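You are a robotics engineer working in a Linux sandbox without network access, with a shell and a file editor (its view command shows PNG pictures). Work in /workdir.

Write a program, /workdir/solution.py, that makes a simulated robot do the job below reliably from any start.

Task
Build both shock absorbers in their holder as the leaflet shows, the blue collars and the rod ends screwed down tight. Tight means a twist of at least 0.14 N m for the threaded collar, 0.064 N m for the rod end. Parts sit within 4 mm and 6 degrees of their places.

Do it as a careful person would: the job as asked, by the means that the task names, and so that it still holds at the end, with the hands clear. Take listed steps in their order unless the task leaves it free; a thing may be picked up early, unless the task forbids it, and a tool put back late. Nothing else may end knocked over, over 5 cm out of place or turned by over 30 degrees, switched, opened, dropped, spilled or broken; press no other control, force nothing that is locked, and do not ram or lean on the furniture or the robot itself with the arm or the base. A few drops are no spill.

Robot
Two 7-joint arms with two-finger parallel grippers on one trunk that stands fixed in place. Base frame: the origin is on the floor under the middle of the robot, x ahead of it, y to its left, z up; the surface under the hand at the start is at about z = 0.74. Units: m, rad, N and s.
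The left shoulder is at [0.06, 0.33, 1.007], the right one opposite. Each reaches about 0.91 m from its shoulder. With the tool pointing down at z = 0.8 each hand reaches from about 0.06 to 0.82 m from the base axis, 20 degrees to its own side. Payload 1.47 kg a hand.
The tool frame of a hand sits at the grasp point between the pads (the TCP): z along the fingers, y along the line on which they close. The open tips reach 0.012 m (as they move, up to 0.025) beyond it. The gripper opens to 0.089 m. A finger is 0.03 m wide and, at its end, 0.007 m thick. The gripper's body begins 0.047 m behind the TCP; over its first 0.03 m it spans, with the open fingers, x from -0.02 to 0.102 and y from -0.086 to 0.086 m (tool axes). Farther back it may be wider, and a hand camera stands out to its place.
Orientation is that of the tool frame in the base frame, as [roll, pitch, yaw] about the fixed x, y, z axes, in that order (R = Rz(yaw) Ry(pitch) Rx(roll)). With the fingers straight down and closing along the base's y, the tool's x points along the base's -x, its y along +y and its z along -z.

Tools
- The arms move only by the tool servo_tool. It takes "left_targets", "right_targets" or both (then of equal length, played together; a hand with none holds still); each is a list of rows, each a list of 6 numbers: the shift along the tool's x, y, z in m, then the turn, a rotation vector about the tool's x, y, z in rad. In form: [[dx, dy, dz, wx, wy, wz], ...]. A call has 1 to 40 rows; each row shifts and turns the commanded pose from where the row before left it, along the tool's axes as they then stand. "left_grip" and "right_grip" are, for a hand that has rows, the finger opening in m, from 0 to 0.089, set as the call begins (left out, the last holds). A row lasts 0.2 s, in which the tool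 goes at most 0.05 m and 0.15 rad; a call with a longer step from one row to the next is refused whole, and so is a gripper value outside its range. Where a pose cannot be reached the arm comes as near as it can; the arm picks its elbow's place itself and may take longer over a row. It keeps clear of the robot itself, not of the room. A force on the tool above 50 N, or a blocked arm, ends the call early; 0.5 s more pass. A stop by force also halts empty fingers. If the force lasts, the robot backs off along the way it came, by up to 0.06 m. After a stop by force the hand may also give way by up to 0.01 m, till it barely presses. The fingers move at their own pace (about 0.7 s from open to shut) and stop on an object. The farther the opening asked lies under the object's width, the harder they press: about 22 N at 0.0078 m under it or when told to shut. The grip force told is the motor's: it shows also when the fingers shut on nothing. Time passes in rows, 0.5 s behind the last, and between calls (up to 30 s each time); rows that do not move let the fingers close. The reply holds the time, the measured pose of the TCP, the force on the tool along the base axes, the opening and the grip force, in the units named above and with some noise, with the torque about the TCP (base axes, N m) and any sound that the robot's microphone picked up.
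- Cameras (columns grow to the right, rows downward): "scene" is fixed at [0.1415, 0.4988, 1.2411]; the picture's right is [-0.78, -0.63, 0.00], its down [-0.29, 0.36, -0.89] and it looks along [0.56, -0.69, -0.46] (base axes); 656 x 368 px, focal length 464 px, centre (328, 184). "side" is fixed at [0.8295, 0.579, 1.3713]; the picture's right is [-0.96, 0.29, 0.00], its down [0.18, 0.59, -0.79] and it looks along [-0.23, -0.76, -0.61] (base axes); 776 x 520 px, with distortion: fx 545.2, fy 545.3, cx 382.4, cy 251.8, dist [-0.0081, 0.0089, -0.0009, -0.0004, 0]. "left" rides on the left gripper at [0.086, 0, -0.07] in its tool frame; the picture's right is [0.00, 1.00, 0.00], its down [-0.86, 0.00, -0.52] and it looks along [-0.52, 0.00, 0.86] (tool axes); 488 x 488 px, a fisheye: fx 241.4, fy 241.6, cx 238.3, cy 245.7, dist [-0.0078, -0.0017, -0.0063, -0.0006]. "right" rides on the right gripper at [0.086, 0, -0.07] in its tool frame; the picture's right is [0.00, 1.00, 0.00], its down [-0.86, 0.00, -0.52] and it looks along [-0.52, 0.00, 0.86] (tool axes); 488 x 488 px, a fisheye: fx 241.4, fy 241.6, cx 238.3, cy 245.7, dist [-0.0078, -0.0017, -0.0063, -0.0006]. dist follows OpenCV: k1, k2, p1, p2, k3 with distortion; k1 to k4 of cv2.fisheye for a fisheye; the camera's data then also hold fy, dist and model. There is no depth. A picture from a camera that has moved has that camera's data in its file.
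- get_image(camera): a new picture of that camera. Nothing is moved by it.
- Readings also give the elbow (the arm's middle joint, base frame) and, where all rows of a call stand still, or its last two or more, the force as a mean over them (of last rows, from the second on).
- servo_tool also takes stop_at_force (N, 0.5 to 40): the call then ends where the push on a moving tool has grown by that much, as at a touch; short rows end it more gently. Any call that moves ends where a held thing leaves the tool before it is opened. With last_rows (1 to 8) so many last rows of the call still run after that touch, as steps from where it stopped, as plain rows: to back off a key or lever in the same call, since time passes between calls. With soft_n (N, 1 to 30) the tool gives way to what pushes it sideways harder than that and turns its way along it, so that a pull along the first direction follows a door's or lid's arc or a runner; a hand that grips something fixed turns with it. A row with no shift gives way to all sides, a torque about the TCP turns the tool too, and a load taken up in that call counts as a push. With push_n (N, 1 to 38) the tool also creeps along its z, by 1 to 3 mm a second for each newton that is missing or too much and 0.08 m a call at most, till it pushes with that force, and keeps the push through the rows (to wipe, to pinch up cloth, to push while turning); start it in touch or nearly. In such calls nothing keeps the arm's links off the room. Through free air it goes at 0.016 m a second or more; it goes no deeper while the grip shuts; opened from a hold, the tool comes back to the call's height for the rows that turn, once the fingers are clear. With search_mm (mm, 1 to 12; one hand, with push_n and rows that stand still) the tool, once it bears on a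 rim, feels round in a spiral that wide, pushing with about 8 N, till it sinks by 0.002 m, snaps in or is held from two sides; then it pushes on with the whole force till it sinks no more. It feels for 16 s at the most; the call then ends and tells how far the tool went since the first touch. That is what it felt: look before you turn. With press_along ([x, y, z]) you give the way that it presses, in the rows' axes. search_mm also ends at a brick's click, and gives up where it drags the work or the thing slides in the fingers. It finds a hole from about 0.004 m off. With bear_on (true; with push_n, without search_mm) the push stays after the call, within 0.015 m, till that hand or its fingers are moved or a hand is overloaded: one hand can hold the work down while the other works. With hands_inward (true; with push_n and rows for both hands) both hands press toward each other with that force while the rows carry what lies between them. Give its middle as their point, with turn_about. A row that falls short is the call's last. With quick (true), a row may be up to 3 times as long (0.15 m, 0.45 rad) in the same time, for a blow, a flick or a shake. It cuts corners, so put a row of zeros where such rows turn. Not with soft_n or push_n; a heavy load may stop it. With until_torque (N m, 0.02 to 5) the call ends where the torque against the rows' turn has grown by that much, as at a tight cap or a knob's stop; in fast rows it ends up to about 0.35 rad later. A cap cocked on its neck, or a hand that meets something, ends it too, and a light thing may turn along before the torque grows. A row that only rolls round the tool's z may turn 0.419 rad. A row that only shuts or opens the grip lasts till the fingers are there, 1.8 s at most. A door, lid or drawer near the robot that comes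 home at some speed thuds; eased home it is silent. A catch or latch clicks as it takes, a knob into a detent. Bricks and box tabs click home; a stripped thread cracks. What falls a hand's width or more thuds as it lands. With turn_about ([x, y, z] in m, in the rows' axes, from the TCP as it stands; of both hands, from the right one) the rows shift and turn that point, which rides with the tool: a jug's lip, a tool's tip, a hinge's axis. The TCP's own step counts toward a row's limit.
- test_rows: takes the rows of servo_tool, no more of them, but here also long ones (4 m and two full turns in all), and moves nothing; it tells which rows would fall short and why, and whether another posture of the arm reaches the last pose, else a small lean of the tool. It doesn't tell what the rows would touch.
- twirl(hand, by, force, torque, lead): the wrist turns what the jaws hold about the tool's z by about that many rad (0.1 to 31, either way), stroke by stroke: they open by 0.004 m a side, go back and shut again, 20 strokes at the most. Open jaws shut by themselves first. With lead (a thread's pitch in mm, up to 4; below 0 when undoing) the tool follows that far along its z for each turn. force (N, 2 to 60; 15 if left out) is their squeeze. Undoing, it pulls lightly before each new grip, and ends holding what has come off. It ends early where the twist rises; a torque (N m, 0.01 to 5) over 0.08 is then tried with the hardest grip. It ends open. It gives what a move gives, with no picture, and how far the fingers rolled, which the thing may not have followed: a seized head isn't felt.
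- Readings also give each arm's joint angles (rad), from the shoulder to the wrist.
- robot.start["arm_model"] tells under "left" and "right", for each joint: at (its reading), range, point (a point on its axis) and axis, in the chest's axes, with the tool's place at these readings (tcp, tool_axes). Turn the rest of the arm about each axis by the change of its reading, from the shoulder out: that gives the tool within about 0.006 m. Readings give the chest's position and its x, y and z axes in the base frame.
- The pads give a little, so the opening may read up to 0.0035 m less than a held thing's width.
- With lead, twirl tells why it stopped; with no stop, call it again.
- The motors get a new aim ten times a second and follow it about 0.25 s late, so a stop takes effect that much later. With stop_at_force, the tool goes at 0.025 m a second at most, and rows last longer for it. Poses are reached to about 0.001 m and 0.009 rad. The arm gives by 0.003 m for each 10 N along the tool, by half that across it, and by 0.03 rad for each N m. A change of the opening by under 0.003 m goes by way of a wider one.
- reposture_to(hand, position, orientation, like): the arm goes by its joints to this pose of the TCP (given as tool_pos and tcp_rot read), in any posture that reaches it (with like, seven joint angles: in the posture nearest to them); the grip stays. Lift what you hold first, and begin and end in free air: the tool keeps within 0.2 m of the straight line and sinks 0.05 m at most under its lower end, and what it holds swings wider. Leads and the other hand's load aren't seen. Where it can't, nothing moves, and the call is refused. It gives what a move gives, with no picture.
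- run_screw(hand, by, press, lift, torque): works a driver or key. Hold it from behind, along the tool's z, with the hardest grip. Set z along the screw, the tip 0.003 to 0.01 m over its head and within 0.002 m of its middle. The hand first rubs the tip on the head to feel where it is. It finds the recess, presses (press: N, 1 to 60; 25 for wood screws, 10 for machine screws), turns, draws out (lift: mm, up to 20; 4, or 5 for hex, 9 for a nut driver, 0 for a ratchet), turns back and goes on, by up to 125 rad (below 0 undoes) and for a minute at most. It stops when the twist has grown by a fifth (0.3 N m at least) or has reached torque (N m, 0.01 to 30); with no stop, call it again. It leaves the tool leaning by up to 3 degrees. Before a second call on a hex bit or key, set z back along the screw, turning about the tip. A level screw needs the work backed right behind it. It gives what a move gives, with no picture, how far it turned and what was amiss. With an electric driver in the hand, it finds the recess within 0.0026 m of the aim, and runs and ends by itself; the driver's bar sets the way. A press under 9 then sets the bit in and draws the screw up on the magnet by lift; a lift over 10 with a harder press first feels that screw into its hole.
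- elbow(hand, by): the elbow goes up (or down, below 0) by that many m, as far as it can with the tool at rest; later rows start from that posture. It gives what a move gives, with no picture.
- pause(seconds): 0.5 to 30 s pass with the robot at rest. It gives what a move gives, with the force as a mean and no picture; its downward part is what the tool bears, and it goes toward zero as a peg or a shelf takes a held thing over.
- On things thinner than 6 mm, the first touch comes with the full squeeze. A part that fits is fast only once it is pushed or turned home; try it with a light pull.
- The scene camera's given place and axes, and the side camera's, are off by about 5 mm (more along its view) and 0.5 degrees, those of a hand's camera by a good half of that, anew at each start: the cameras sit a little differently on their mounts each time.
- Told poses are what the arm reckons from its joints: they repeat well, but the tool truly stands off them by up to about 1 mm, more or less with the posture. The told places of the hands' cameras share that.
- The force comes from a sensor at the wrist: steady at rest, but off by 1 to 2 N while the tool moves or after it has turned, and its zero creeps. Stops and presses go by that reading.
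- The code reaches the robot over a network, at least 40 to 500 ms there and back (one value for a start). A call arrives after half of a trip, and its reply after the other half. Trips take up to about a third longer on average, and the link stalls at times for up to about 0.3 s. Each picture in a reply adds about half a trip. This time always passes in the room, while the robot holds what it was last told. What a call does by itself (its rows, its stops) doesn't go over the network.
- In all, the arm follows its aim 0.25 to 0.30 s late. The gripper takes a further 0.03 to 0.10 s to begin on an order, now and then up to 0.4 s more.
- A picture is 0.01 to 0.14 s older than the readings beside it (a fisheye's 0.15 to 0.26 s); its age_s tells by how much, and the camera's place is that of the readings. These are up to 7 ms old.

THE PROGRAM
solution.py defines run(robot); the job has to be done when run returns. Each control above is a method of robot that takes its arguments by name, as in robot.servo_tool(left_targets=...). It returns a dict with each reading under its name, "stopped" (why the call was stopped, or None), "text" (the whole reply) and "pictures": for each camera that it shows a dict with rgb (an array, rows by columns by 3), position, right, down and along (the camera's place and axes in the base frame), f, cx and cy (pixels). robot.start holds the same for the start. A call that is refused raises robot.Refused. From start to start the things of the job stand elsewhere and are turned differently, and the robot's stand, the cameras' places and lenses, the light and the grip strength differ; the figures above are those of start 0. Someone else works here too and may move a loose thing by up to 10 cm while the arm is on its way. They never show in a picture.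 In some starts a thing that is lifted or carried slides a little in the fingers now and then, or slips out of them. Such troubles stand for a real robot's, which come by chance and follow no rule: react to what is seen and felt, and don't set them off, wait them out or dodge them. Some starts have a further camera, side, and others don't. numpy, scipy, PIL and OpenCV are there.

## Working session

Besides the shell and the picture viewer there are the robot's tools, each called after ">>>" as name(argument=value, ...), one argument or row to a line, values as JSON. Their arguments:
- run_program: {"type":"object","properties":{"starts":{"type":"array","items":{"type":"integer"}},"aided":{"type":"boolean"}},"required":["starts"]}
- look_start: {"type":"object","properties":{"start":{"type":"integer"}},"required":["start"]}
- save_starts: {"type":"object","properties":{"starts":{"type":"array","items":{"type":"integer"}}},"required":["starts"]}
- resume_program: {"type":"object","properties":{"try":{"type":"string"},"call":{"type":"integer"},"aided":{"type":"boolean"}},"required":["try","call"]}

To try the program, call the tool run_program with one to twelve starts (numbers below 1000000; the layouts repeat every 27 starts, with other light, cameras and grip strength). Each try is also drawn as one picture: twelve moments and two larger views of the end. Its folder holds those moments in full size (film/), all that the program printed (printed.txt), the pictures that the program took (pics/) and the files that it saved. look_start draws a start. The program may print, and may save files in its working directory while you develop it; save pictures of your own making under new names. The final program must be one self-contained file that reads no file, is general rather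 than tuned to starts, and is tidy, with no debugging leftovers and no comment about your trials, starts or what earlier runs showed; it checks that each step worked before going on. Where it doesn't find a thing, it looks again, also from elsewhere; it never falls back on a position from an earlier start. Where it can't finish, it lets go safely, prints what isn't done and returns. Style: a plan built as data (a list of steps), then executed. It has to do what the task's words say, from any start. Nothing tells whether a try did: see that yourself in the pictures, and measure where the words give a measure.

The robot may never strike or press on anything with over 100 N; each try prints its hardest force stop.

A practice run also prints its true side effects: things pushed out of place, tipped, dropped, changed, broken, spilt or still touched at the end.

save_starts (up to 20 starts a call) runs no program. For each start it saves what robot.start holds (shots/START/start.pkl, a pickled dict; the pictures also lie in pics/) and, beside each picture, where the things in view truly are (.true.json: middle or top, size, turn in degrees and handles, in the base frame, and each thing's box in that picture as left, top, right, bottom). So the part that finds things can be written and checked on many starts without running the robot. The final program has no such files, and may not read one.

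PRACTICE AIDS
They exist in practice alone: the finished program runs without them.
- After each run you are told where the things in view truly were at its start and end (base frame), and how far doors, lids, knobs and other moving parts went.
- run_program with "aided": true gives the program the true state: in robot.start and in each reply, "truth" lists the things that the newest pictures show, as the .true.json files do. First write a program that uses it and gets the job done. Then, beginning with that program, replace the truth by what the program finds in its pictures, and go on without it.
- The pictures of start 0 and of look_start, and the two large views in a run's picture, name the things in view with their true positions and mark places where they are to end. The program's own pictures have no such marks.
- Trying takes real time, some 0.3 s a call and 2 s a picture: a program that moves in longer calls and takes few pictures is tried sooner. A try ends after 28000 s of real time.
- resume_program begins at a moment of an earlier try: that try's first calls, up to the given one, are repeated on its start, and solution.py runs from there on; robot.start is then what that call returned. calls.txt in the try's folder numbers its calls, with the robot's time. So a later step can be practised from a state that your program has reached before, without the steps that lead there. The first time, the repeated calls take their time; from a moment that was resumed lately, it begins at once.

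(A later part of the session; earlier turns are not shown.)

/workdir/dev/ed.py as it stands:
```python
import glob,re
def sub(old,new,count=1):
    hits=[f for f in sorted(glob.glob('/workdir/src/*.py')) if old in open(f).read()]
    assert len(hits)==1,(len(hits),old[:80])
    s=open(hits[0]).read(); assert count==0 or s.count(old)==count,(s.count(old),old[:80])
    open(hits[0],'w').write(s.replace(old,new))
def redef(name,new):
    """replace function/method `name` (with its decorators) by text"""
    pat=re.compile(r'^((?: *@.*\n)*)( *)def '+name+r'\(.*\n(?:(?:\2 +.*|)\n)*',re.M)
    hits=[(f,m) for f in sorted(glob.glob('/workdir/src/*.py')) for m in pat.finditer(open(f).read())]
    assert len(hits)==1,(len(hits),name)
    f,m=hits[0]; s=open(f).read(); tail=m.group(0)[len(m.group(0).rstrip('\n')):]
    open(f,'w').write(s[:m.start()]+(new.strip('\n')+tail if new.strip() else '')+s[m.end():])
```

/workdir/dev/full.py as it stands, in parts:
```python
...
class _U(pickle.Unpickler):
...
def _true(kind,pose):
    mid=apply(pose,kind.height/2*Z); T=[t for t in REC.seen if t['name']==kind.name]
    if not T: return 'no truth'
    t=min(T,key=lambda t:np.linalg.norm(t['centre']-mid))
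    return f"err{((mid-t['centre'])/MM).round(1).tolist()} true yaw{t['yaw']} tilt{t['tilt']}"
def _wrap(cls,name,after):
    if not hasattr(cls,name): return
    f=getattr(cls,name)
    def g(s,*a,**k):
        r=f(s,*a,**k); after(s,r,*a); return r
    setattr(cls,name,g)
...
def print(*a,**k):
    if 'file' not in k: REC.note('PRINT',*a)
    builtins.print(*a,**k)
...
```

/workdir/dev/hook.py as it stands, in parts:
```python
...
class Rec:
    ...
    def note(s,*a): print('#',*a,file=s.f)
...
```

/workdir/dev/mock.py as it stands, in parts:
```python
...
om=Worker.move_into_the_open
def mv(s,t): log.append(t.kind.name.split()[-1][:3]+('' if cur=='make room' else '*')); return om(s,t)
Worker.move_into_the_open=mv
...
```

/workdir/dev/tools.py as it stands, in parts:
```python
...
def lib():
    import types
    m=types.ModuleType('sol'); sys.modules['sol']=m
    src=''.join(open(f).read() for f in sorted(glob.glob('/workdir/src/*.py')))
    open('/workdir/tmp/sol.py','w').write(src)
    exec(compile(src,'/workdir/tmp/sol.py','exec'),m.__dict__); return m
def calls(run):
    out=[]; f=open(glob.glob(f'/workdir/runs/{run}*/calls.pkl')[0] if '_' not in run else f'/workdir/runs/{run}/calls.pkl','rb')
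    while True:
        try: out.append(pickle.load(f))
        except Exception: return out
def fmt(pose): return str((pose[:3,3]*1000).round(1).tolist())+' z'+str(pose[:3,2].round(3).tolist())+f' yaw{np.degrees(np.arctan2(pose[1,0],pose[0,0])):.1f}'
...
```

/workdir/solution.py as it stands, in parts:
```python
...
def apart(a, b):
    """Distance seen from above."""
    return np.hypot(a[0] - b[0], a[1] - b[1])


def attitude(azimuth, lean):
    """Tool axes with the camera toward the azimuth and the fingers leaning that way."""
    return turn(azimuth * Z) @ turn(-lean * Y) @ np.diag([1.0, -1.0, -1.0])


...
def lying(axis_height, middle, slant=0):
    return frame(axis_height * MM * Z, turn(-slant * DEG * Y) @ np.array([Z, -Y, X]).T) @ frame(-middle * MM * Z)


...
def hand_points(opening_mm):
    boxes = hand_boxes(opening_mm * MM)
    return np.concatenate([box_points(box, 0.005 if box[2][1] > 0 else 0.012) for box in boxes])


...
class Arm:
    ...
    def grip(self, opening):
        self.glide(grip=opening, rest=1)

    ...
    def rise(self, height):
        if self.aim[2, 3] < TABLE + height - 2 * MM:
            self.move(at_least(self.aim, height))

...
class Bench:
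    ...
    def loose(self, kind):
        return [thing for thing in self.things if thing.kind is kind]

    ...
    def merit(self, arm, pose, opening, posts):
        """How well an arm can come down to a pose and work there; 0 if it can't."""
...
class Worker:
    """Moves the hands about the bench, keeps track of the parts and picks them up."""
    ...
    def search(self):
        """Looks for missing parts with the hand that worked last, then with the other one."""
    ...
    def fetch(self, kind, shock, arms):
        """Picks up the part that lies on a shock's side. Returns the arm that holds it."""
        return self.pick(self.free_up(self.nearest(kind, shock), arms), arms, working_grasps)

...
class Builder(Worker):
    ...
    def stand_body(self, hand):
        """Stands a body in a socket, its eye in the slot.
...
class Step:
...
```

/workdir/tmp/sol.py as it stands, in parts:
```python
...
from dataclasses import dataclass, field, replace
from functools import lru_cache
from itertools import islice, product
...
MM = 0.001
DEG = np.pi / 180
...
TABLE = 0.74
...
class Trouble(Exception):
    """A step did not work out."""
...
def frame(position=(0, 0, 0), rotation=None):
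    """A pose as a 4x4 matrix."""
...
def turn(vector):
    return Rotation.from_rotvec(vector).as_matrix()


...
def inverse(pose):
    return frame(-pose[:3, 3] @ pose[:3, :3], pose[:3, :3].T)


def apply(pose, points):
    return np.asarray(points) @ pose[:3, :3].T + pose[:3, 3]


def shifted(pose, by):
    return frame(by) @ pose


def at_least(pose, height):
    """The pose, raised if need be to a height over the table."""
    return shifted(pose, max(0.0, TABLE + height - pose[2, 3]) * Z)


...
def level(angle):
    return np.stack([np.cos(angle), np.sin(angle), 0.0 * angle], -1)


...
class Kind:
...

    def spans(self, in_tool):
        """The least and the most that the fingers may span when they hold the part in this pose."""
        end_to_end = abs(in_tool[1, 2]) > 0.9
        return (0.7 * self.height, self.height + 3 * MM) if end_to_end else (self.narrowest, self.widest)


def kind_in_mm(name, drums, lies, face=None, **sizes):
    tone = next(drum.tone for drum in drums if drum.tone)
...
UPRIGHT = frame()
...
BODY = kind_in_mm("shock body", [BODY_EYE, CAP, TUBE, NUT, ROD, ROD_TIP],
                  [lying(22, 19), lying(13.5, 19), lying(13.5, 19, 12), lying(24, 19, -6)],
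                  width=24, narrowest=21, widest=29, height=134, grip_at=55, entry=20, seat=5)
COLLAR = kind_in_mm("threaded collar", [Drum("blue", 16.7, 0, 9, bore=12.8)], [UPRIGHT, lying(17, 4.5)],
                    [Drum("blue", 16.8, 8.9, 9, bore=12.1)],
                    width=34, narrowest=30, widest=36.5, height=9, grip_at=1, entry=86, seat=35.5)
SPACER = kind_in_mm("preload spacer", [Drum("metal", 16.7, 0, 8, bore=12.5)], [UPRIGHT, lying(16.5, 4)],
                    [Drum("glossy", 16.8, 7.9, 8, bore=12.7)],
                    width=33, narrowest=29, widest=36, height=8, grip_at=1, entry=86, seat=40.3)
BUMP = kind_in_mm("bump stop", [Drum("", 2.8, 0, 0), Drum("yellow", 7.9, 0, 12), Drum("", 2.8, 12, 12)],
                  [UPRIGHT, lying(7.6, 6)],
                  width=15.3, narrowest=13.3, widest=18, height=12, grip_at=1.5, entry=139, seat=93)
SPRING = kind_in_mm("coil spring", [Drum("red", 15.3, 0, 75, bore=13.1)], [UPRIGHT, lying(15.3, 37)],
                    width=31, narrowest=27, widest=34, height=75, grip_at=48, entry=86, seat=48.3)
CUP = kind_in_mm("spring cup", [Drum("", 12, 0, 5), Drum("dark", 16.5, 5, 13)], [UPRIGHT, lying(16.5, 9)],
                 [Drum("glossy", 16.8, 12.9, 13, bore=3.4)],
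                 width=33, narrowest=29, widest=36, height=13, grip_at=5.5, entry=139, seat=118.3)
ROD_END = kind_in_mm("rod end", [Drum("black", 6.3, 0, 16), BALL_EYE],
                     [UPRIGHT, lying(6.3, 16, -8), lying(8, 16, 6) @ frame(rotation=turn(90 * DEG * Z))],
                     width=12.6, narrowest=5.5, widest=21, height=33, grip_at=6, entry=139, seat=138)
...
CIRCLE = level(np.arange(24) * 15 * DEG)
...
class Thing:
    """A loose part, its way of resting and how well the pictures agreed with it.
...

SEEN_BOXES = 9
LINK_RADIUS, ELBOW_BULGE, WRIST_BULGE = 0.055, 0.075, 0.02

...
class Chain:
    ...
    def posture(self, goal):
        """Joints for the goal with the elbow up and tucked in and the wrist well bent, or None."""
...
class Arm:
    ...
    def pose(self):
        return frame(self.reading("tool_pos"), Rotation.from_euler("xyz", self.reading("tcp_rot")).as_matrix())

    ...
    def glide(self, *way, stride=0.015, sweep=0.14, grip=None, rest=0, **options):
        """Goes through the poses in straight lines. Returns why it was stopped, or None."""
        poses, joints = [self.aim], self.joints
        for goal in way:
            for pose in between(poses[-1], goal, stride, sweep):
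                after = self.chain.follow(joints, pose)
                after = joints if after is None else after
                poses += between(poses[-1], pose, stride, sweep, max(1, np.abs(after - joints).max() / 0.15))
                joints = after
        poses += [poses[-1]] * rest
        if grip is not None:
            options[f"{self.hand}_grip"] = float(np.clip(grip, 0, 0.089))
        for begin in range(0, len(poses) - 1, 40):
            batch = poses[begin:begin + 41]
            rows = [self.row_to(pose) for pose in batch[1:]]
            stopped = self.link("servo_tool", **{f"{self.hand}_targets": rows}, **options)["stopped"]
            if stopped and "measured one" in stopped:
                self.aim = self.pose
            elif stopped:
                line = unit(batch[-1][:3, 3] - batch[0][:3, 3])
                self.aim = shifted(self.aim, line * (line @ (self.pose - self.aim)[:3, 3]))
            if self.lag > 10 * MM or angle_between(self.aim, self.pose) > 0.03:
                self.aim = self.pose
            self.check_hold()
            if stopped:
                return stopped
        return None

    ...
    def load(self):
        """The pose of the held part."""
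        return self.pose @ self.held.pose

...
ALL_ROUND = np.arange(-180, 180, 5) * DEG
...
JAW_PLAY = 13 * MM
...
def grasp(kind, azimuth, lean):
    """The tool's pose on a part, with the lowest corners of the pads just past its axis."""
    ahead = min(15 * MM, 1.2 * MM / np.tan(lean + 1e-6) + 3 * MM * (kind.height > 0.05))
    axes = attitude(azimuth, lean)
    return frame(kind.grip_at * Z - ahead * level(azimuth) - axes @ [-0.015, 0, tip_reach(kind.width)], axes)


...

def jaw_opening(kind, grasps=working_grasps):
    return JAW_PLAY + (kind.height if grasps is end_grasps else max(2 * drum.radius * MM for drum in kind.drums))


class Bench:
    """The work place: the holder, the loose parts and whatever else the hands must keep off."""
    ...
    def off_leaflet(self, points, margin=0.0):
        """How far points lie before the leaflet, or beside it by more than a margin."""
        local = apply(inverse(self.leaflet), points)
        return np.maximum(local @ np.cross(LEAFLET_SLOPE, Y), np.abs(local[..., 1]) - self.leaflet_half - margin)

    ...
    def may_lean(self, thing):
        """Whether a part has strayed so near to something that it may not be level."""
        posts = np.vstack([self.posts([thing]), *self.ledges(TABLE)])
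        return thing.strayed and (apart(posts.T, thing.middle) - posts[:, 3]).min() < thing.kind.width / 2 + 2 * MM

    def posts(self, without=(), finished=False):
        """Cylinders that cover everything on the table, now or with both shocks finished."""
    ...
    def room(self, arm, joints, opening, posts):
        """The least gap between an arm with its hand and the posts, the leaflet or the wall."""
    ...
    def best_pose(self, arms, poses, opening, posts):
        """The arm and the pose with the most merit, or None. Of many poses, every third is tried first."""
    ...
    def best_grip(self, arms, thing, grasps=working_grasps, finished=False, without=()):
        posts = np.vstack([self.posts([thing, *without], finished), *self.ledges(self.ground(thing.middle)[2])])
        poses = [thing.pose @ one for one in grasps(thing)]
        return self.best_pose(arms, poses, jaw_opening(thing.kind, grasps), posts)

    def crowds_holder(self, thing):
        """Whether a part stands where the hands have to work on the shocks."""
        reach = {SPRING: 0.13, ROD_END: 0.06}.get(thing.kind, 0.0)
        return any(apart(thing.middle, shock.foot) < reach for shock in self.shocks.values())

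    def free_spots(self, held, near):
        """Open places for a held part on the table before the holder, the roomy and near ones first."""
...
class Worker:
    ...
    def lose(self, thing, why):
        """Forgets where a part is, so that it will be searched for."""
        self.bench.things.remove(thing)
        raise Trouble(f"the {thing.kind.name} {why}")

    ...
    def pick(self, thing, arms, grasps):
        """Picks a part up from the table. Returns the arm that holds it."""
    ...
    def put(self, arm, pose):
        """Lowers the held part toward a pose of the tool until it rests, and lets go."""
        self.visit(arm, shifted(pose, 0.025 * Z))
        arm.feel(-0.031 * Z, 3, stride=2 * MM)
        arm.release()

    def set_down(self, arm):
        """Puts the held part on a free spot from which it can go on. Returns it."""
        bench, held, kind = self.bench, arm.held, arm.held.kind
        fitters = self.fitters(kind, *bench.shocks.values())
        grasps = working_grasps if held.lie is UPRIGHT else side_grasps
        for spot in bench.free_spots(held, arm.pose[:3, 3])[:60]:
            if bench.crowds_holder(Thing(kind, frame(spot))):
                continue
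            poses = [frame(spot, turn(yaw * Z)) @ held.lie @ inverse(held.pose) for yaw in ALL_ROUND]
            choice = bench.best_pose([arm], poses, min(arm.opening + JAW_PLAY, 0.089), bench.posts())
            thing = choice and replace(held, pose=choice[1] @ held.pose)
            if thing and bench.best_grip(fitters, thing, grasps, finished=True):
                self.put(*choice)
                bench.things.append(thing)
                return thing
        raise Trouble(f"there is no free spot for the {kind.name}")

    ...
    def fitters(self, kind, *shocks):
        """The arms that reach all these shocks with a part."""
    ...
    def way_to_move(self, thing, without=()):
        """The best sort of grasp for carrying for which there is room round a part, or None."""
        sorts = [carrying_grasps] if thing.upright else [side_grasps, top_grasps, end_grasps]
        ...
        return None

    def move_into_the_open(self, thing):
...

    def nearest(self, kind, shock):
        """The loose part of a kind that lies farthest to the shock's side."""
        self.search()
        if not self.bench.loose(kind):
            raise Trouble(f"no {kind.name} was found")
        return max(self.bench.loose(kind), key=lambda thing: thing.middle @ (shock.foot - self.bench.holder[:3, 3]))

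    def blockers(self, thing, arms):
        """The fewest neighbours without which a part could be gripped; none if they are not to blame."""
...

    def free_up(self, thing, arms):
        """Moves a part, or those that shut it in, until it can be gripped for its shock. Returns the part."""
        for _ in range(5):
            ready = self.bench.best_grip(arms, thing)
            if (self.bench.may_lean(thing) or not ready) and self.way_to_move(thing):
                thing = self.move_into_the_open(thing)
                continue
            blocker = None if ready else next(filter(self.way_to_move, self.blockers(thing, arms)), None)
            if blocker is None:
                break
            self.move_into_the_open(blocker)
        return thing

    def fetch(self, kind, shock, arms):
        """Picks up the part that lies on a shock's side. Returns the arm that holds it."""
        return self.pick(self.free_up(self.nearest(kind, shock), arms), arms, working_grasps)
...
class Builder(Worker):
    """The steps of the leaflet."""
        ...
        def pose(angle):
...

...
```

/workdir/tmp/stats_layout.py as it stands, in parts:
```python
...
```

```bash
cd /workdir && ./py - <<'E'
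import json,glob,collections
C=collections.Counter()
for f in glob.glob('shots/0/pics/*.true.json'):
    d=json.load(open(f)); 
    for t in (d if isinstance(d,list) else d.get('things',d)): C[t['name']]+=1
print(C)
E
cat dev/full.py | cut -c1-220; cat dev/hook.py | cut -c1-200
```

```text
Counter({'shock body': 8, 'preload spacer': 8, 'bump stop': 8, 'coil spring': 8, 'spring cup': 8, 'threaded collar': 8, 'rod end': 8, 'shock rest': 8})
# ---- development wrapper: logs, truth comparison, resume
import builtins,traceback
RESUME=None
_IDS={**{k.name:k for k in KINDS},**{f'{k.name}{i}':l for k in KINDS for i,l in enumerate(k.lies)}}
class _P(pickle.Pickler):
    def persistent_id(s,o):
        if isinstance(o,Link): return 'link'
        if isinstance(o,type) and globals().get(o.__name__) is o and o is not Rotation: return 'class:'+o.__name__
        for k,v in _IDS.items():
            if v is o: return k
class _U(pickle.Unpickler):
    def persistent_load(s,k): return s.link if k=='link' else globals()[k[6:]] if k.startswith('class:') else _IDS[k]
def _true(kind,pose):
    mid=apply(pose,kind.height/2*Z); T=[t for t in REC.seen if t['name']==kind.name]
    if not T: return 'no truth'
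    t=min(T,key=lambda t:np.linalg.norm(t['centre']-mid))
    return f"err{((mid-t['centre'])/MM).round(1).tolist()} true yaw{t['yaw']} tilt{t['tilt']}"
def _wrap(cls,name,after):
    if not hasattr(cls,name): return
    f=getattr(cls,name)
    def g(s,*a,**k):
        r=f(s,*a,**k); after(s,r,*a); return r
    setattr(cls,name,g)
def _look(s,r): REC.seen=REC.last.get('truth',[])
_wrap(Arm,'look',_look)
_wrap(Worker,'sight',lambda s,r,arm,t,*a:REC.note('sight',t.kind.name,r,fmt(t.pose),_true(t.kind,t.pose)))
_wrap(Builder,'measure_hold',lambda s,r,arm,*a:REC.note('hold',arm.held.kind.name,fmt(arm.load),_true(arm.held.kind,arm.load)))
_wrap(Builder,'line_up',lambda s,r,arm,shock,*a:REC.note('axis off',((shock.rod-shock.foot)[:2]/MM).round(1)))
_wrap(Worker,'survey',lambda s,r:[REC.note('holder',fmt(s.bench.holder),'leaflet',fmt(inverse(s.bench.holder)@s.bench.leaflet))]+[REC.note(t.kind.name,fmt(t.pose),round(t.score,2)) for t in s.bench.things])
_fit=fit
def fit(*a,**k):
    sh,p=_fit(*a,**k); REC.note(f'fit {sh:.2f} moved',((p-a[2])[:3,3]/MM).round(1),(rotvec(p[:3,:3]@a[2][:3,:3].T)/DEG).round(1)); return sh,p
_identify=identify
def identify(*a,**k):
    t=_identify(*a,**k); REC.note(f'identify {t.kind.name} {t.score:.2f}'); return t
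def print(*a,**k):
    if 'file' not in k: REC.note('PRINT',*a)
    builtins.print(*a,**k)
_carry=carry_out
def carry_out(builder,step):
    REC.note('=====',step.title,f'(after call {REC.n})')
    try: _P(open(f'state{REC.n}.pkl','wb')).dump((step.title,{k:v for k,v in vars(builder).items()}))
    except Exception as e: REC.note('no state',repr(e))
    return _carry(builder,step)
_run=run
def run(robot):
    global REC,Builder,make_plan
    if RESUME:
        src,n=RESUME; st=pickle.load(open(f'/workdir/runs/{src}/calls.pkl','rb'))[2]
        REC=Rec(robot,{**st,**{k:v for k,v in robot.start.items() if k!='pictures'}}); REC.n=n; REC.seen=[]
        b=Builder(REC); u=_U(open(f'/workdir/runs/{src}/state{n}.pkl','rb')); u.link=b.arms[0].link
        title,state=u.load()
        for new,old in zip(b.arms,state['arms']): vars(old).update({**vars(new),**vars(old)})
        vars(b).update(state); plan=make_plan(); plan=plan[[s.title for s in plan].index(title):]
        make_plan=lambda:plan[:STEPS]; Builder=lambda r:b
    else: REC=Rec(robot); REC.seen=[]
    try: _run(REC)
    except Exception: REC.note(traceback.format_exc()); builtins.print(traceback.format_exc()[-400:])
STEPS=99

# ---- development hook
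import pickle,sys,time as _time,os
class Rec:
    def __init__(s,robot,start=None):
        s._r=robot; s.Refused=robot.Refused; s.start=start or robot.start; s.n=0; s.f=open('calls.log','w',buffering=1); s.pk=open('calls.pkl','wb'); s.t0=_time.time(); s.last=robot.start
        pickle.dump(('start',{},s.start),s.pk)
    def __getattr__(s,name):
        def call(**k):
            s.n+=1
            try: r=getattr(s._r,name)(**k)
            except s.Refused as e:
                s.n-=1; print("#",name,"REFUSED",e,file=s.f); raise
            pickle.dump((name,k,r),s.pk); s.pk.flush(); s.last=r
            h=k.get('hand') or ('left' if 'left_targets' in k else 'right')
            o={a:(len(b) if a.endswith('targets') else (round(b,4) if isinstance(b,float) else b)) for a,b in k.items() if a not in('like','position','orientation','hand','turn_about','press_along')}
            o=' '.join(f"{a.replace('left_','').replace('right_','').replace('targets','n')}={b}" for a,b in o.items())
            if 'clock' in r:
                Rm=Rotation.from_euler('xyz',r[h+'_tcp_rot']).as_matrix()
                print(f"{s.n} t{r['clock']} {name[:5]} {h[0]} {o} p{[round(v*1000,1) for v in r[h+'_tool_pos']]} az{np.degrees(np.arctan2(Rm[0,1],-Rm[1,1])):.1f} l{np.degrees(np.arccos(-Rm[2,2])):.1f}
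                      *[f'{a}={b}' for a,b in r.items() if b and not a.startswith(('left','right','chest','text','pictures','truth','clock','stopped in'))],file=s.f)
            else: print(s.n,name,o,file=s.f)
            return r
        return call
    def note(s,*a): print('#',*a,file=s.f)
    def truth(s,*names):
        for t in s.last.get('truth',[]):
            if any(n in t['name'] for n in names): s.note('TRUE',t['name'],t['centre'],t['yaw'],t['tilt'],t['foot_top_z'])
def fmt(pose): return str((pose[:3,3]*1000).round(1).tolist())+' z'+str(pose[:3,2].round(3).tolist())+f' yaw{heading(pose[:3,0])/DEG:.1f}'
```

```bash
cd /workdir && cp -r src keep/src033 && cat > tmp/e.py <<'E'
from ed import *
sub('from functools import lru_cache','from functools import lru_cache, partial')
redef('spans','''
    def spans(self, in_tool):
        """The least and the most that the fingers may span when they hold the part in this pose."""
        if abs(in_tool[1, 2]) < 0.2:
            return self.narrowest, self.widest
        return min(0.7 * self.height, self.narrowest), np.hypot(self.height, self.widest)
''')
redef('jaw_opening','''
def corner_grasps(thing, edge_height):
    """Grasps from all sides with the pads' lower edges at a height over a part's middle, so that they stop short."""
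    low, grasps = replace(thing.kind, grip_at=MM), []
    for azimuth, (lean, roll) in product(ALL_ROUND[::3], DEG * np.array([(25, 0), (33, 0), (48, 0), (28, 180)])):
        back = (edge_height - MM) / np.tan(lean) * level(azimuth)
        grasps.append(inverse(thing.lie) @ shifted(grasp(low, azimuth, lean), -back) @ frame(rotation=turn(roll * Z)))
    return grasps


CORNER_GRASPS = [partial(corner_grasps, edge_height=height * MM) for height in (1, 4, 7, 9, 11)]


def jaw_opening(kind, grasps=working_grasps):
    across = 0.0 if grasps is end_grasps else max(2 * drum.radius * MM for drum in kind.drums)
    along = kind.height if grasps in (end_grasps, *CORNER_GRASPS) else 0.0
    return min(JAW_PLAY + np.hypot(across, along), FULL_OPENING)
''')
sub('''SEEN_BOXES = 9
''','''FULL_OPENING = 0.089
SEEN_BOXES = 9
''')
sub('np.clip(grip, 0, 0.089)','np.clip(grip, 0, FULL_OPENING)')
sub('min(arm.opening + JAW_PLAY, 0.089)','min(arm.opening + JAW_PLAY, FULL_OPENING)')
E
./py tmp/e.py && ./fin && cat > tmp/lf.py <<'E'
from tools import *
import time
from multiprocessing import Pool
S=lib(); globals().update({k:v for k,v in vars(S).items() if not k.startswith('__')})
class R: start=pickle.load(open('shots/0/start.pkl','rb'))
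B=Builder(R); h=frame([.63,-.06,TABLE])
KS=((BUMP,1),(BUMP,0),(SPRING,1),(ROD_END,1),(ROD_END,0),(SPACER,0),(CUP,0),(COLLAR,1))
def job(a):
    where,(k,lie)=a[0],KS[a[1]]; g=np.random.default_rng(0); t0=time.time()
    B.bench=b=Bench(h,h@frame(0.158*X)); o=''
    for s in b.shocks.values(): s.parts=[BODY,COLLAR]+[SPRING]*(k in(SPRING,CUP,ROD_END))
    for i in range(24):
        yaw={'leaf':90+g.normal(0,35),'wall':g.normal(0,35),'open':g.uniform(0,360)}[where]*DEG+np.pi*(i%2)
        p={'leaf':[.1,-.2+.4*i/23,0],'wall':[-.2+.3*i/23,-.38,0],'open':[g.uniform(.07,.13),-.25+.5*i/23,0]}[where]
        t=Thing(k,h@frame(p,turn(yaw*Z))@k.lies[lie],k.lies[lie])
        P=np.vstack([apply(t.pose@d.place,MM*(d.radius*CIRCLE+z*Z)) for d in k.drums for z in (d.foot,d.top)])
        if where=='leaf': t.pose=shifted(t.pose,b.off_leaflet(P).min()/np.cos(30*DEG)*X)
        if where=='wall': t.pose=shifted(t.pose,(-.5-P[:,1].min())*Y)
        w=B.way_to_move(t); o+=w.__name__[0] if w else next((str(j) for j,c in enumerate(CORNER_GRASPS) if b.best_grip(B.arms,t,c)),'.')
    return f'{where} {k.name:16}{lie} {o} {time.time()-t0:.0f}'
with Pool(8) as p: print('\n'.join(p.map(job,list(product(sys.argv[1:],range(len(KS)))),1)))
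E
nproc; time ./py tmp/lf.py leaf wall open
```

```text
unused ['__call__'] 1849
2
leaf bump stop       1 33333323......4233223212 81
leaf bump stop       0 322222234.....32231ccccc 105
leaf coil spring     1 0sst00s04st.1.000sst0es0 25
leaf rod end         1 022122234......222102220 70
leaf rod end         0 02232224.......2232ccccc 105
leaf preload spacer  0 ccc1111244..432ccccccccc 90
leaf spring cup      0 cc121114......41cccccccc 95
leaf threaded collar 1 022322234.....3222121ee0 66
wall bump stop       1 ........................ 138
wall bump stop       0 ........................ 181
wall coil spring     1 20021s2202s1s0002s00s000 37
wall rod end         1 ..4..4....4.4..4.3.44.34 132
wall rod end         0 ........................ 171
wall preload spacer  0 443444444444344444434434 161
wall spring cup      0 443444444444444444444434 154
wall threaded collar 1 4344444444.444444.44.44. 125
open bump stop       1 tssssststttss0sesesssett 3
open bump stop       0 cccccccccccccccccccccccc 25
open coil spring     1 tststststttss0ses0sssett 4
open rod end         1 tttttttttttss0seeesssett 4
open rod end         0 cccccccccccccccccccccccc 31
open preload spacer  0 cccccccccccccccccccccccc 29
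open spring cup      0 cccccccccccccccccccccccc 28
open threaded collar 1 tssstststttss0stsesssett 3
real	4m20.968s
user	8m35.108s
sys	0m0.360s
```

```bash
cd /workdir && cat > tmp/lf2.py <<'E'
from tools import *
S=lib(); globals().update({k:v for k,v in vars(S).items() if not k.startswith('__')})
class R: start=pickle.load(open('shots/0/start.pkl','rb'))
B=Builder(R); h=frame([.63,-.06,TABLE])
B.bench=b=Bench(h,h@frame(0.158*X))
for s in b.shocks.values(): s.parts=[BODY,COLLAR,SPRING,CUP]
for y in (-0.05,0,0.04):
  t=Thing(BUMP,h@frame([.158-.0046,y,0],turn(90*DEG*Z))@BUMP.lies[1],BUMP.lies[1])
  for az in (-15,0,15):
    o=[]
    for lean in (12,15,18,21,25,33):
        pose=frame((t.pose@inverse(t.lie))[:3,3])@shifted(grasp(replace(BUMP,grip_at=MM),az*DEG,lean*DEG),-min(7*MM/np.tan(lean*DEG),0.022)*level(az*DEG))
        r=''
        for arm in B.arms:
            q=arm.chain.posture(pose); qh=arm.chain.posture(at_least(pose,.185))
            r+=' --' if q is None else f' {b.room(arm,q,.033,b.posts()[:0])*1000:.0f}/{b.room(arm,q,.033,b.posts())*1000:.0f}'+'!'*(qh is None)
        o.append(f'{lean}:{r:16}')
    print(y,f'{az:3}',*o)
E
./py tmp/lf2.py; ./py - <<'E'
import re,glob
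for f in sorted(glob.glob('/workdir/runs/03[12]_*/calls.log'))[:20]:
    for l in open(f):
        if l.startswith('# holder'): print(f.split('/')[3],re.sub(r'z\[.*?\]','',l.strip())); break
E
```

```text
-0.05 -15 12: -- -7/-7        15: -- -1/-1        18: -- 2/2          21: -- -1/-1        25: -- -2/-6        33: -3/-18 -3/-22  
-0.05   0 12: -- -6/-6        15: -- 1/1          18: -- 7/3          21: -- 5/-1         25: -- 3/-8         33: -- --          
-0.05  15 12: -- -7/-7        15: -- -1/-1        18: -- 2/2          21: -- -1/-1        25: -- -2/-6        33: -- --          
0 -15 12: -- -7/-7!       15: -- -1/-1        18: -- 1/1          21: -- -1/-1        25: -2/-5 -2/-5     33: -3/-18 -3/-17  
0   0 12: -- -6/-6!       15: -- 1/1          18: -- 7/3          21: -- 5/-1         25: -- 3/-6         33: 2/-15 2/-19    
0  15 12: -- -8/-8        15: -- -1/-1        18: -- 2/2          21: -- -0/-1        25: -- -2/-7        33: -- --          
0.04 -15 12: -- --           15: -- --           18: 2/2! 2/2!       21: -1/-1 -1/-1     25: -2/-5 -2/-5     33: -3/-15 -3/-20  
0.04   0 12: -- --           15: -- 1/1!         18: 7/5! 7/3        21: 5/1! 4/-1       25: 3/-3 3/-8       33: 2/-20 2/-24    
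0.04  15 12: -- -7/-7!       15: -- -1/-1        18: -- 1/1          21: -- -1/-1        25: -2/-2! -2/-7    33: -3/-16 --      
031_start107 # holder [629.2, -60.1, 740.2]  yaw-0.0 leaflet [166.0, 1.5, 0.0]  yaw-0.5
031_start121 # holder [629.2, -58.7, 739.8]  yaw0.1 leaflet [166.0, -0.0, 0.0]  yaw0.0
031_start125 # holder [629.4, -59.6, 740.1]  yaw0.0 leaflet [169.0, 3.0, 0.0]  yaw-0.5
031_start133 # holder [630.3, -60.2, 740.4]  yaw0.0 leaflet [160.8, 50.2, 0.0]  yaw-0.2
031_start82 # holder [629.9, -59.1, 740.0]  yaw0.0 leaflet [155.5, -17.2, 0.0]  yaw-0.7
031_start83 # holder [630.0, -110.7, 740.1]  yaw-0.0 leaflet [165.2, 0.8, 0.0]  yaw-0.2
031_start84 # holder [630.5, -58.9, 740.3]  yaw0.1 leaflet [165.2, -0.0, 0.0]  yaw-0.0
031_start88 # holder [629.7, -160.1, 740.1]  yaw-0.1 leaflet [162.2, 12.0, 0.0]  yaw1.5
031_start90 # holder [630.3, -59.0, 740.3]  yaw0.2 leaflet [165.1, -50.3, 0.0]  yaw1.5
031_start95 # holder [629.4, -60.6, 740.0]  yaw-0.1 leaflet [145.0, 39.0, 0.0]  yaw1.5
032_start140 # holder [630.2, -59.5, 740.3]  yaw0.0 leaflet [156.2, -26.2, 0.0]  yaw-3.0
032_start143 # holder [629.7, -160.0, 740.0]  yaw-0.0 leaflet [166.0, 1.5, 0.0]  yaw-0.3
032_start147 # holder [629.5, -59.4, 740.0]  yaw-0.0 leaflet [157.7, 0.7, 0.0]  yaw3.0
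032_start150 # holder [629.8, -59.5, 740.5]  yaw0.0 leaflet [166.0, 0.7, 0.0]  yaw-0.2
032_start151 # holder [629.3, -160.1, 740.0]  yaw-0.0 leaflet [171.2, 21.0, 0.0]  yaw-0.0
032_start153 # holder [629.9, -59.7, 740.2]  yaw-0.0 leaflet [146.5, 24.0, 0.0]  yaw-3.2
032_start154 # holder [630.6, -59.8, 739.7]  yaw0.0 leaflet [166.0, 0.7, 0.0]  yaw-0.2
032_start156 # holder [630.3, -110.3, 740.4]  yaw0.1 leaflet [146.5, -11.2, 0.0]  yaw1.5
```

```bash
cd /workdir && cat > tmp/lf3.py <<'E'
from tools import *
S=lib(); globals().update({k:v for k,v in vars(S).items() if not k.startswith('__')})
class R: start=pickle.load(open('shots/0/start.pkl','rb'))
B=Builder(R); h=frame([.63,-.06,TABLE])
B.bench=b=Bench(h,h@frame(0.158*X))
for p in ([-.17,.05],[-.1,.15],[-.1,-.15],[0,.2],[-.28,0],[-.2,-.25]):
  for arm in B.arms:
    o=''
    for yaw in ALL_ROUND:
        t=Thing(BODY,h@frame([*p,0],turn(yaw*Z))@BODY.lies[1],BODY.lies[1])
        o+='w' if b.best_grip([arm],t) else 't' if b.best_grip(B.arms,t,top_grasps) else '.'
    print(f'{str(p):16}',arm.hand[0],o)
E
./py tmp/lf3.py; grep -h "FOUND shock" runs/03[012]*/calls.log | cut -c1-170
```

```text
[-0.17, 0.05]    l wwwwwwwwwwwwwwwwwwwwwwwwwwwwwwwwwwwwwwwwwwwwwwwwwwwwwwwwwwwwwtttttttwwww
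[-0.17, 0.05]    r wwwwwtttttttwwwwwwwwwwwwwwwwwwwwwwwwwwwwwwwwwwwwwwwwwwwwwwwwwwwwwwwwwwww
[-0.1, 0.15]     l wwwwwwwwwwwwwwwwwwwwwwwwwwwwwwwwwwwwwwwwwwwwwwwwwwwwwwwwwwwwwwwwttttttww
[-0.1, 0.15]     r wwwwwtttttttwwwwwwwwwwwwwwwwwwwwwwwwwwwwwwwwwwwwwwwwwwwwwwwwwwwwwwwwwwww
[-0.1, -0.15]    l ttttttttttwwwwwwwwwwwwwwwwwwwwwwwwwwwwwwwwwttttttttttttttttttttttttttttt
[-0.1, -0.15]    r tttttttwwwwwwwwwwwwwwwwwwwwwwwwwwwwwwwwwwwwwwwwwwwwwwwwwwwwwwwwwwwwwwwww
[0, 0.2]         l wwwwwwwwwwwwwwwwwwwwwwwwwwwwwwwwwwwwwwwwwwwwwwwwwwwwwwwwwwwwwwwwwttttttt
[0, 0.2]         r ttttttttttttttttttttttttttttttwwwwwwwwwwwwwwwwwwwwwwwwwwwwwttttttttttttt
[-0.28, 0]       l wwwwwwwwwwwwwwwwwwwwwwwwwwwwwwwwwwwwwwwwwwwwwwwwwwwwwwwwwwtttttttwwwwwww
[-0.28, 0]       r wwwwwwtttttttwwwwwwwwwwwwwwwwwwwwwwwwwwwwwwwwwwwwwwwwwwwwwwwwwwwwwwwwwww
[-0.2, -0.25]    l tttttttttttttttttttttttttttttttttttttttttttttttttttttttttttttttttttttttt
[-0.2, -0.25]    r tttttwwwwwwwwwwwwwwwwwwwwwwwwwwwwwwwwwwwwwwwwwwwwwwwwwwwwwwwwwwwwwwwwwtt
# FOUND shock body [442.3, -173.3, 762.0] z[0.966, -0.259, 0.0] yaw0.0 0.77 err[1.1, 0.3, 2.0] true yaw-105.0 tilt95
# FOUND shock body [583.2, 97.6, 762.0] z[0.914, -0.407, 0.0] yaw0.0 0.68 err[0.4, 1.4, -1.0] true yaw-127.0 tilt80
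# FOUND shock body [583.0, 97.6, 762.0] z[0.914, -0.407, 0.0] yaw0.0 0.68 err[0.2, 1.4, -1.0] true yaw-127.0 tilt80
# FOUND shock body [542.6, -198.1, 762.0] z[0.991, 0.131, 0.0] yaw0.0 0.71 err[2.1, 0.6, 2.0] true yaw-85.0 tilt94
# FOUND shock body [528.2, 57.5, 762.0] z[0.943, 0.334, 0.0] yaw0.0 0.67 err[0.3, 0.9, -2.0] true yaw103.0 tilt78
# FOUND shock body [424.3, 90.8, 753.5] z[0.983, -0.182, 0.0] yaw0.0 0.64 err[0.1, -0.4, -11.5] true yaw-99.0 tilt78
# FOUND shock body [446.0, 97.1, 753.5] z[1.0, -0.026, 0.0] yaw0.0 0.66 err[0.0, -0.7, -12.5] true yaw-66.0 tilt76
# FOUND shock body [317.9, 45.3, 755.9] z[-0.431, -0.901, -0.043] yaw-122.3 0.68 err[-0.0, 0.9, 1.1] true yaw144.0 tilt92
# FOUND shock body [495.1, 9.8, 755.3] z[0.476, -0.878, -0.061] yaw-62.3 0.64 err[-0.0, 0.0, -0.8] true yaw26.0 tilt92
```

```bash
cd /workdir && cat > tmp/e.py <<'E'
from ed import *
sub('[(25, 0), (33, 0), (48, 0), (28, 180)]','[(18, 0), (27, 0), (45, 0), (28, 180)]')
redef('set_down','''
    def set_down(self, arm, takers=None):
        """Puts the held part on a free spot from which it can go on. Returns it."""
        bench, held, kind = self.bench, arm.held, arm.held.kind
        takers = takers or self.fitters(kind, *bench.shocks.values())
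        grasps = working_grasps if held.lie is UPRIGHT or kind is BODY else side_grasps
        centred = shifted(held.lie, -apply(held.lie, kind.height / 2 * Z)[0] * X)
        for spot in bench.free_spots(held, arm.pose[:3, 3])[:60]:
            if bench.crowds_holder(Thing(kind, frame(spot))):
                continue
            poses = [frame(spot, turn(yaw * Z)) @ centred @ inverse(held.pose) for yaw in ALL_ROUND]
            choice = bench.best_pose([arm], poses, min(arm.opening + JAW_PLAY, FULL_OPENING), bench.posts())
            thing = choice and replace(held, pose=choice[1] @ held.pose)
            if thing and bench.best_grip(takers, thing, grasps, finished=True):
                self.put(*choice)
                bench.things.append(thing)
                return thing
        raise Trouble(f"there is no free spot for the {kind.name}")
''')
sub('''    def nearest(self, kind, shock):''','''    def pull_out(self, thing, takers):
        """Moves a part into the open by whatever grip there is. It may turn in the fingers, so it is searched for."""
        for grasps in (working_grasps, top_grasps) if thing.kind is BODY else CORNER_GRASPS:
            if self.bench.best_grip(self.arms, thing, grasps):
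                self.lose(self.set_down(self.pick(thing, self.arms, grasps), takers), "had to be pulled into the open")

    def nearest(self, kind, shock):''')
redef('free_up','''
    def free_up(self, thing, arms):
        """Moves a part, or those that shut it in, until it can be gripped for its shock. Returns the part."""
        for _ in range(5):
            ready = self.bench.best_grip(arms, thing)
            if (self.bench.may_lean(thing) or not ready) and self.way_to_move(thing):
                thing = self.move_into_the_open(thing)
            elif ready:
                break
            elif blocker := next(filter(self.way_to_move, self.blockers(thing, arms)), None):
                self.move_into_the_open(blocker)
            else:
                self.pull_out(thing, arms)
        return thing
''')
sub('''takers), "had to be pulled into the open")
''','''takers), "had to be pulled into the open")
        self.lose(thing, "lies where there is no room to grip it")
''')
E
./py tmp/e.py && ./fin && python3 -V; cat dg | head -30; cat dev/common.py | head -30 | cut -c1-160; for r in 030_start75 031_start95 032_start147; do grep -h "=====\|PRINT\|FOUND" runs/$r/calls.log | uniq | tail -9 | cut -c1-170; done
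```

```text
unused ['__call__'] 1858
Python 3.13.15
#!/bin/bash
cd /workdir; for r in runs/$1_*; do echo -n "${r#runs/$1_start}: "; grep -E "DROP|PRINT" $r/calls.log 2>/dev/null| sed -E 's/# DROP ([a-z ]+) .*/[D \1]/; s/# PRINT Both.*/OK/; s/# PRINT Not done/FAIL/; s/# PRINT [^:]*: (the )?//; s/ has slipped out of.*/ slip/; s/is no longer where it was/gone/' | cut -c1-120 | uniq -c | sed -E 's/^ *1 //; s/^ *([0-9]+) /\1x /' | tr '\n' ';' | sed -E 's/\[D ([a-z ]+)\];[a-z ]+ slip/[\1]/g; s/threaded |preload |coil |shock //g'; echo; done

def rep(a,g): a.reposture(g,a.chain.posture(g))
# ===== fit the right preload spacer (after call 377)
# ===== fit the left bump stop (after call 395)
# ===== fit the right bump stop (after call 412)
# ===== fit the left coil spring (after call 429)
# ===== fit the right coil spring (after call 447)
# PRINT fit the right coil spring: there is no room to grip the coil spring
# ===== put down what is held (after call 448)
# ===== take the hands away (after call 448)
# PRINT Not done: fit the right coil spring, and the 7 steps after it.
# FOUND preload spacer [598.6, -324.1, 740.0] z[0.0, 0.0, 1.0] yaw0.0 0.78 err[-0.4, -0.1, 0.0] true yaw3.0 tilt0
# ===== fit the left bump stop (after call 428)
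# PRINT fit the left bump stop: the bump stop has slipped out of the left hand
# FOUND bump stop [837.8, 265.6, 740.0] z[0.0, 0.0, 1.0] yaw0.0 0.68 err[-0.2, -0.4, -2.0] true yaw-166.0 tilt90
# PRINT fit the left bump stop: the bump stop lies on its side
# PRINT fit the left bump stop: there is no room to grip the bump stop
# ===== put down what is held (after call 460)
# ===== take the hands away (after call 460)
# PRINT Not done: fit the left bump stop, and the 10 steps after it.
# PRINT fit the left bump stop: the bump stop has slipped out of the left hand
# FOUND bump stop [549.4, 116.6, 740.0] z[0.0, 0.0, 1.0] yaw0.0 0.66 err[-0.6, 0.6, 0.0] true yaw-136.0 tilt180
# ===== fit the right bump stop (after call 413)
# PRINT fit the right bump stop: the bump stop has slipped out of the right hand
# FOUND bump stop [781.3, -28.9, 740.0] z[0.0, 0.0, 1.0] yaw0.0 0.67 err[-0.7, 2.1, -2.0] true yaw-176.0 tilt90
# PRINT fit the right bump stop: there is no room to grip the bump stop
# ===== put down what is held (after call 445)
# ===== take the hands away (after call 445)
# PRINT Not done: fit the right bump stop
```

```bash
cd /workdir && cat > tmp/e.py <<'E'
from ed import *
redef('pull_out','')
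redef('blockers','''
    def blocker(self, thing, free):
        """The nearest that can be moved of the fewest neighbours without which a part is free, or None."""
        def distance(one):
            return apart(one.middle, thing.pose[:3, 3])

        around = {one for one in self.bench.things if one is not thing and distance(one) < 0.16}
        if not free(without=around):
            return None
        for one in sorted(around, key=distance, reverse=True):
            if free(without=around - {one}):
                around.remove(one)
        return next(filter(self.way_to_move, sorted(around, key=distance)), None)

    def pull_out(self, thing, takers):
        """Moves a part into the open by whatever grip there is. It may turn in the fingers, so it is searched for."""
        for grasps in (working_grasps, top_grasps) if thing.kind is BODY else CORNER_GRASPS:
            if self.bench.best_grip(self.arms, thing, grasps):
                self.lose(self.set_down(self.pick(thing, self.arms, grasps), takers), "had to be pulled into the open")
        blocker = self.blocker(thing, partial(self.bench.best_grip, self.arms, thing, grasps))
        if blocker is None:
            self.lose(thing, "lies where there is no room to grip it")
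        self.move_into_the_open(blocker)
''')
redef('free_up','''
    def free_up(self, thing, arms):
        """Moves a part, or those that shut it in, until it can be gripped for its shock. Returns the part."""
        def free(without):
            return self.bench.best_grip(arms, thing, without=without) or self.way_to_move(thing, without)

        for _ in range(5):
            ready = self.bench.best_grip(arms, thing)
            if (self.bench.may_lean(thing) or not ready) and self.way_to_move(thing):
                thing = self.move_into_the_open(thing)
            elif ready:
                break
            elif blocker := self.blocker(thing, free):
                self.move_into_the_open(blocker)
            else:
                self.pull_out(thing, arms)
        return thing
''')
E
./py tmp/e.py && ./fin && cat > dev/corner.py <<'E'
# ---- scenario: parts laid at the leaflet's foot (development only)
_N=int(os.getcwd().split('start')[-1]) if 'start' in os.getcwd() else 0; _rng=np.random.default_rng(_N)
def print(*a,**k):
    if 'file' in k: return builtins.print(*a,**k)
    REC.note('PRINT',' '.join(a).split(';')[0])
def _srch(s,r):
    for t in s.bench.things:
        if t.strayed and not hasattr(t,'logged'): t.logged=1; REC.note('FOUND',t.kind.name,fmt(t.pose),round(t.score,2),_true(t.kind,t.pose),'gap',round(float(s.bench.off_leaflet(t.middle))*1000))
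_wrap(Worker,'search',_srch)
_pk0=Worker.pick
def _pk(s,t,arms,g):
    REC.note('PICK',t.kind.name,getattr(g,'__name__',None) or g.keywords); return _pk0(s,t,arms,g)
Worker.pick=_pk
def _mine(b,kind):
    b.search(); L=[t for t in b.bench.loose(kind) if t.strayed]
    if not L: raise Trouble('scenario: not found')
    return L[0]
def topple(b,kind):
    arm=b.fetch(kind,b.bench.shocks['left'],b.arms); held=arm.held
    if kind in (CUP,SPACER,COLLAR): b.bench.things.remove(b.set_down(arm)); return
    for spot in b.bench.free_spots(replace(held,kind=SPRING),np.array([.45,0,0]))[:20]:
        if kind is BODY:
            poses=[frame(spot+0.0*Z,turn(_rng.uniform(125,150)*DEG*Z))@BODY.lies[1]@inverse(held.pose)]
        else: poses=[frame(spot+(kind.width/2)*Z,turn(y*Z)@turn(t*DEG*(inverse(held.pose)[:3,1])))@inverse(held.pose) for y in ALL_ROUND[::3] for t in ((45,) if kind is ROD_END else (-65,))]
        c=b.bench.best_pose([arm],poses,.05,b.bench.posts())
        if c: b.put(c[0],shifted(c[1],0.003*Z)); arm.grip(.07); arm.rise(.12); return
    raise Trouble('scenario: no spot')
def corner(b,kind):
    t=_mine(b,kind); k=_rng.integers(1,4); az=_rng.choice([4,5,6,7,8,10]); li=_rng.integers(0,3)
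    def some(thing):
        G=CORNER_GRASPS[k](thing); return G[li::4] if thing.round_from_above else [G[4*a+li] for a in (az,az+12,24-az,12-az)]
    CORNER_GRASPS.append(some)
    try: arm=b.pick(t,b.arms,some)
    finally: CORNER_GRASPS.pop()
    lean=np.arccos(-arm.pose[2,2]); z=arm.pose[2,3]-TABLE
    for y in _rng.permutation(np.arange(-.19,.2,.02)):
        pose=b.bench.leaflet@frame([-.03,y,z],attitude(0,lean)); w=jaw_opening(kind,CORNER_GRASPS[0])
        P=np.vstack([apply(pose@arm.held.pose@d.place,MM*(d.radius*CIRCLE+zz*Z)) for d in kind.drums for zz in (d.foot,d.top)])
        gap=min(b.bench.off_leaflet(P).min(),b.bench.off_leaflet(apply(pose,hand_points(round(arm.opening/MM)))).min()-2*MM)
        pose=shifted(pose,gap/np.cos(30*DEG)*X)
        if b.bench.merit(arm,pose,w,b.bench.posts()): REC.note('LAY',y); b.put(arm,pose); arm.rise(.1); return
    b.bench.things.remove(b.set_down(arm))
def away(b,kind):
    arm=b.fetch(BODY,b.bench.shocks['right'],[b.arms[1]]); held=arm.held
    for spot in b.bench.free_spots(replace(held,lie=BODY.lies[1]),np.array([.45,-.1,0]))[:40]:
        poses=[frame(spot,turn(y*DEG*Z))@lying(13.5,67)@inverse(held.pose) for y in (125,135,145)]
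        poses=[p for p in poses if not b.bench.best_grip([b.arms[0]],Thing(BODY,p@held.pose,BODY.lies[1]))]
        c=b.bench.best_pose([arm],poses,.05,b.bench.posts())
        if c: b.put(*c); arm.rise(.12); return
    raise Trouble('scenario: no spot')
def back(b,kind):
    arms=[b.arms[0]] if kind is BODY else b.arms
    arm=b.pick(b.free_up(_mine(b,kind),arms),arms,working_grasps)
    if kind is BODY: b.stand_body('left')
    else: b.set_down(arm).strayed=False
    REC.note('PRINT x: GOT',kind.name)
def make_plan():
    plan=[Step('survey',Builder.survey),Step('make room',Builder.make_room)]
    for k in [(BUMP,SPRING),(ROD_END,CUP),(BODY,BUMP),(ROD_END,SPACER),(BODY,SPRING),(BUMP,ROD_END)][_N%6]:
        plan+=[Step(f'{f.__name__} {k.name}',f,(k,),6) for f in ((away,back) if k is BODY else (topple,corner,back))]
    return plan+[Step('hands',Builder.clear_hands)]
E
./mk dev/full.py dev/corner.py && ./py -c "
import ast;ast.parse(open('/workdir/solution.py').read())"; cat mockall; sed -n 1,200p dev/mock.py | wc -l
```

```text
unused ['__call__'] 1861
#!/bin/bash
cd /workdir; a=${1:-0}; b=${2:-26}; ./py dev/mock.py $(seq $a 2 $b) > tmp/m1.txt 2>&1 & ./py dev/mock.py $(seq $((a+1)) 2 $b) > tmp/m2.txt 2>&1; wait; cat tmp/m1.txt tmp/m2.txt | uniq
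119
```

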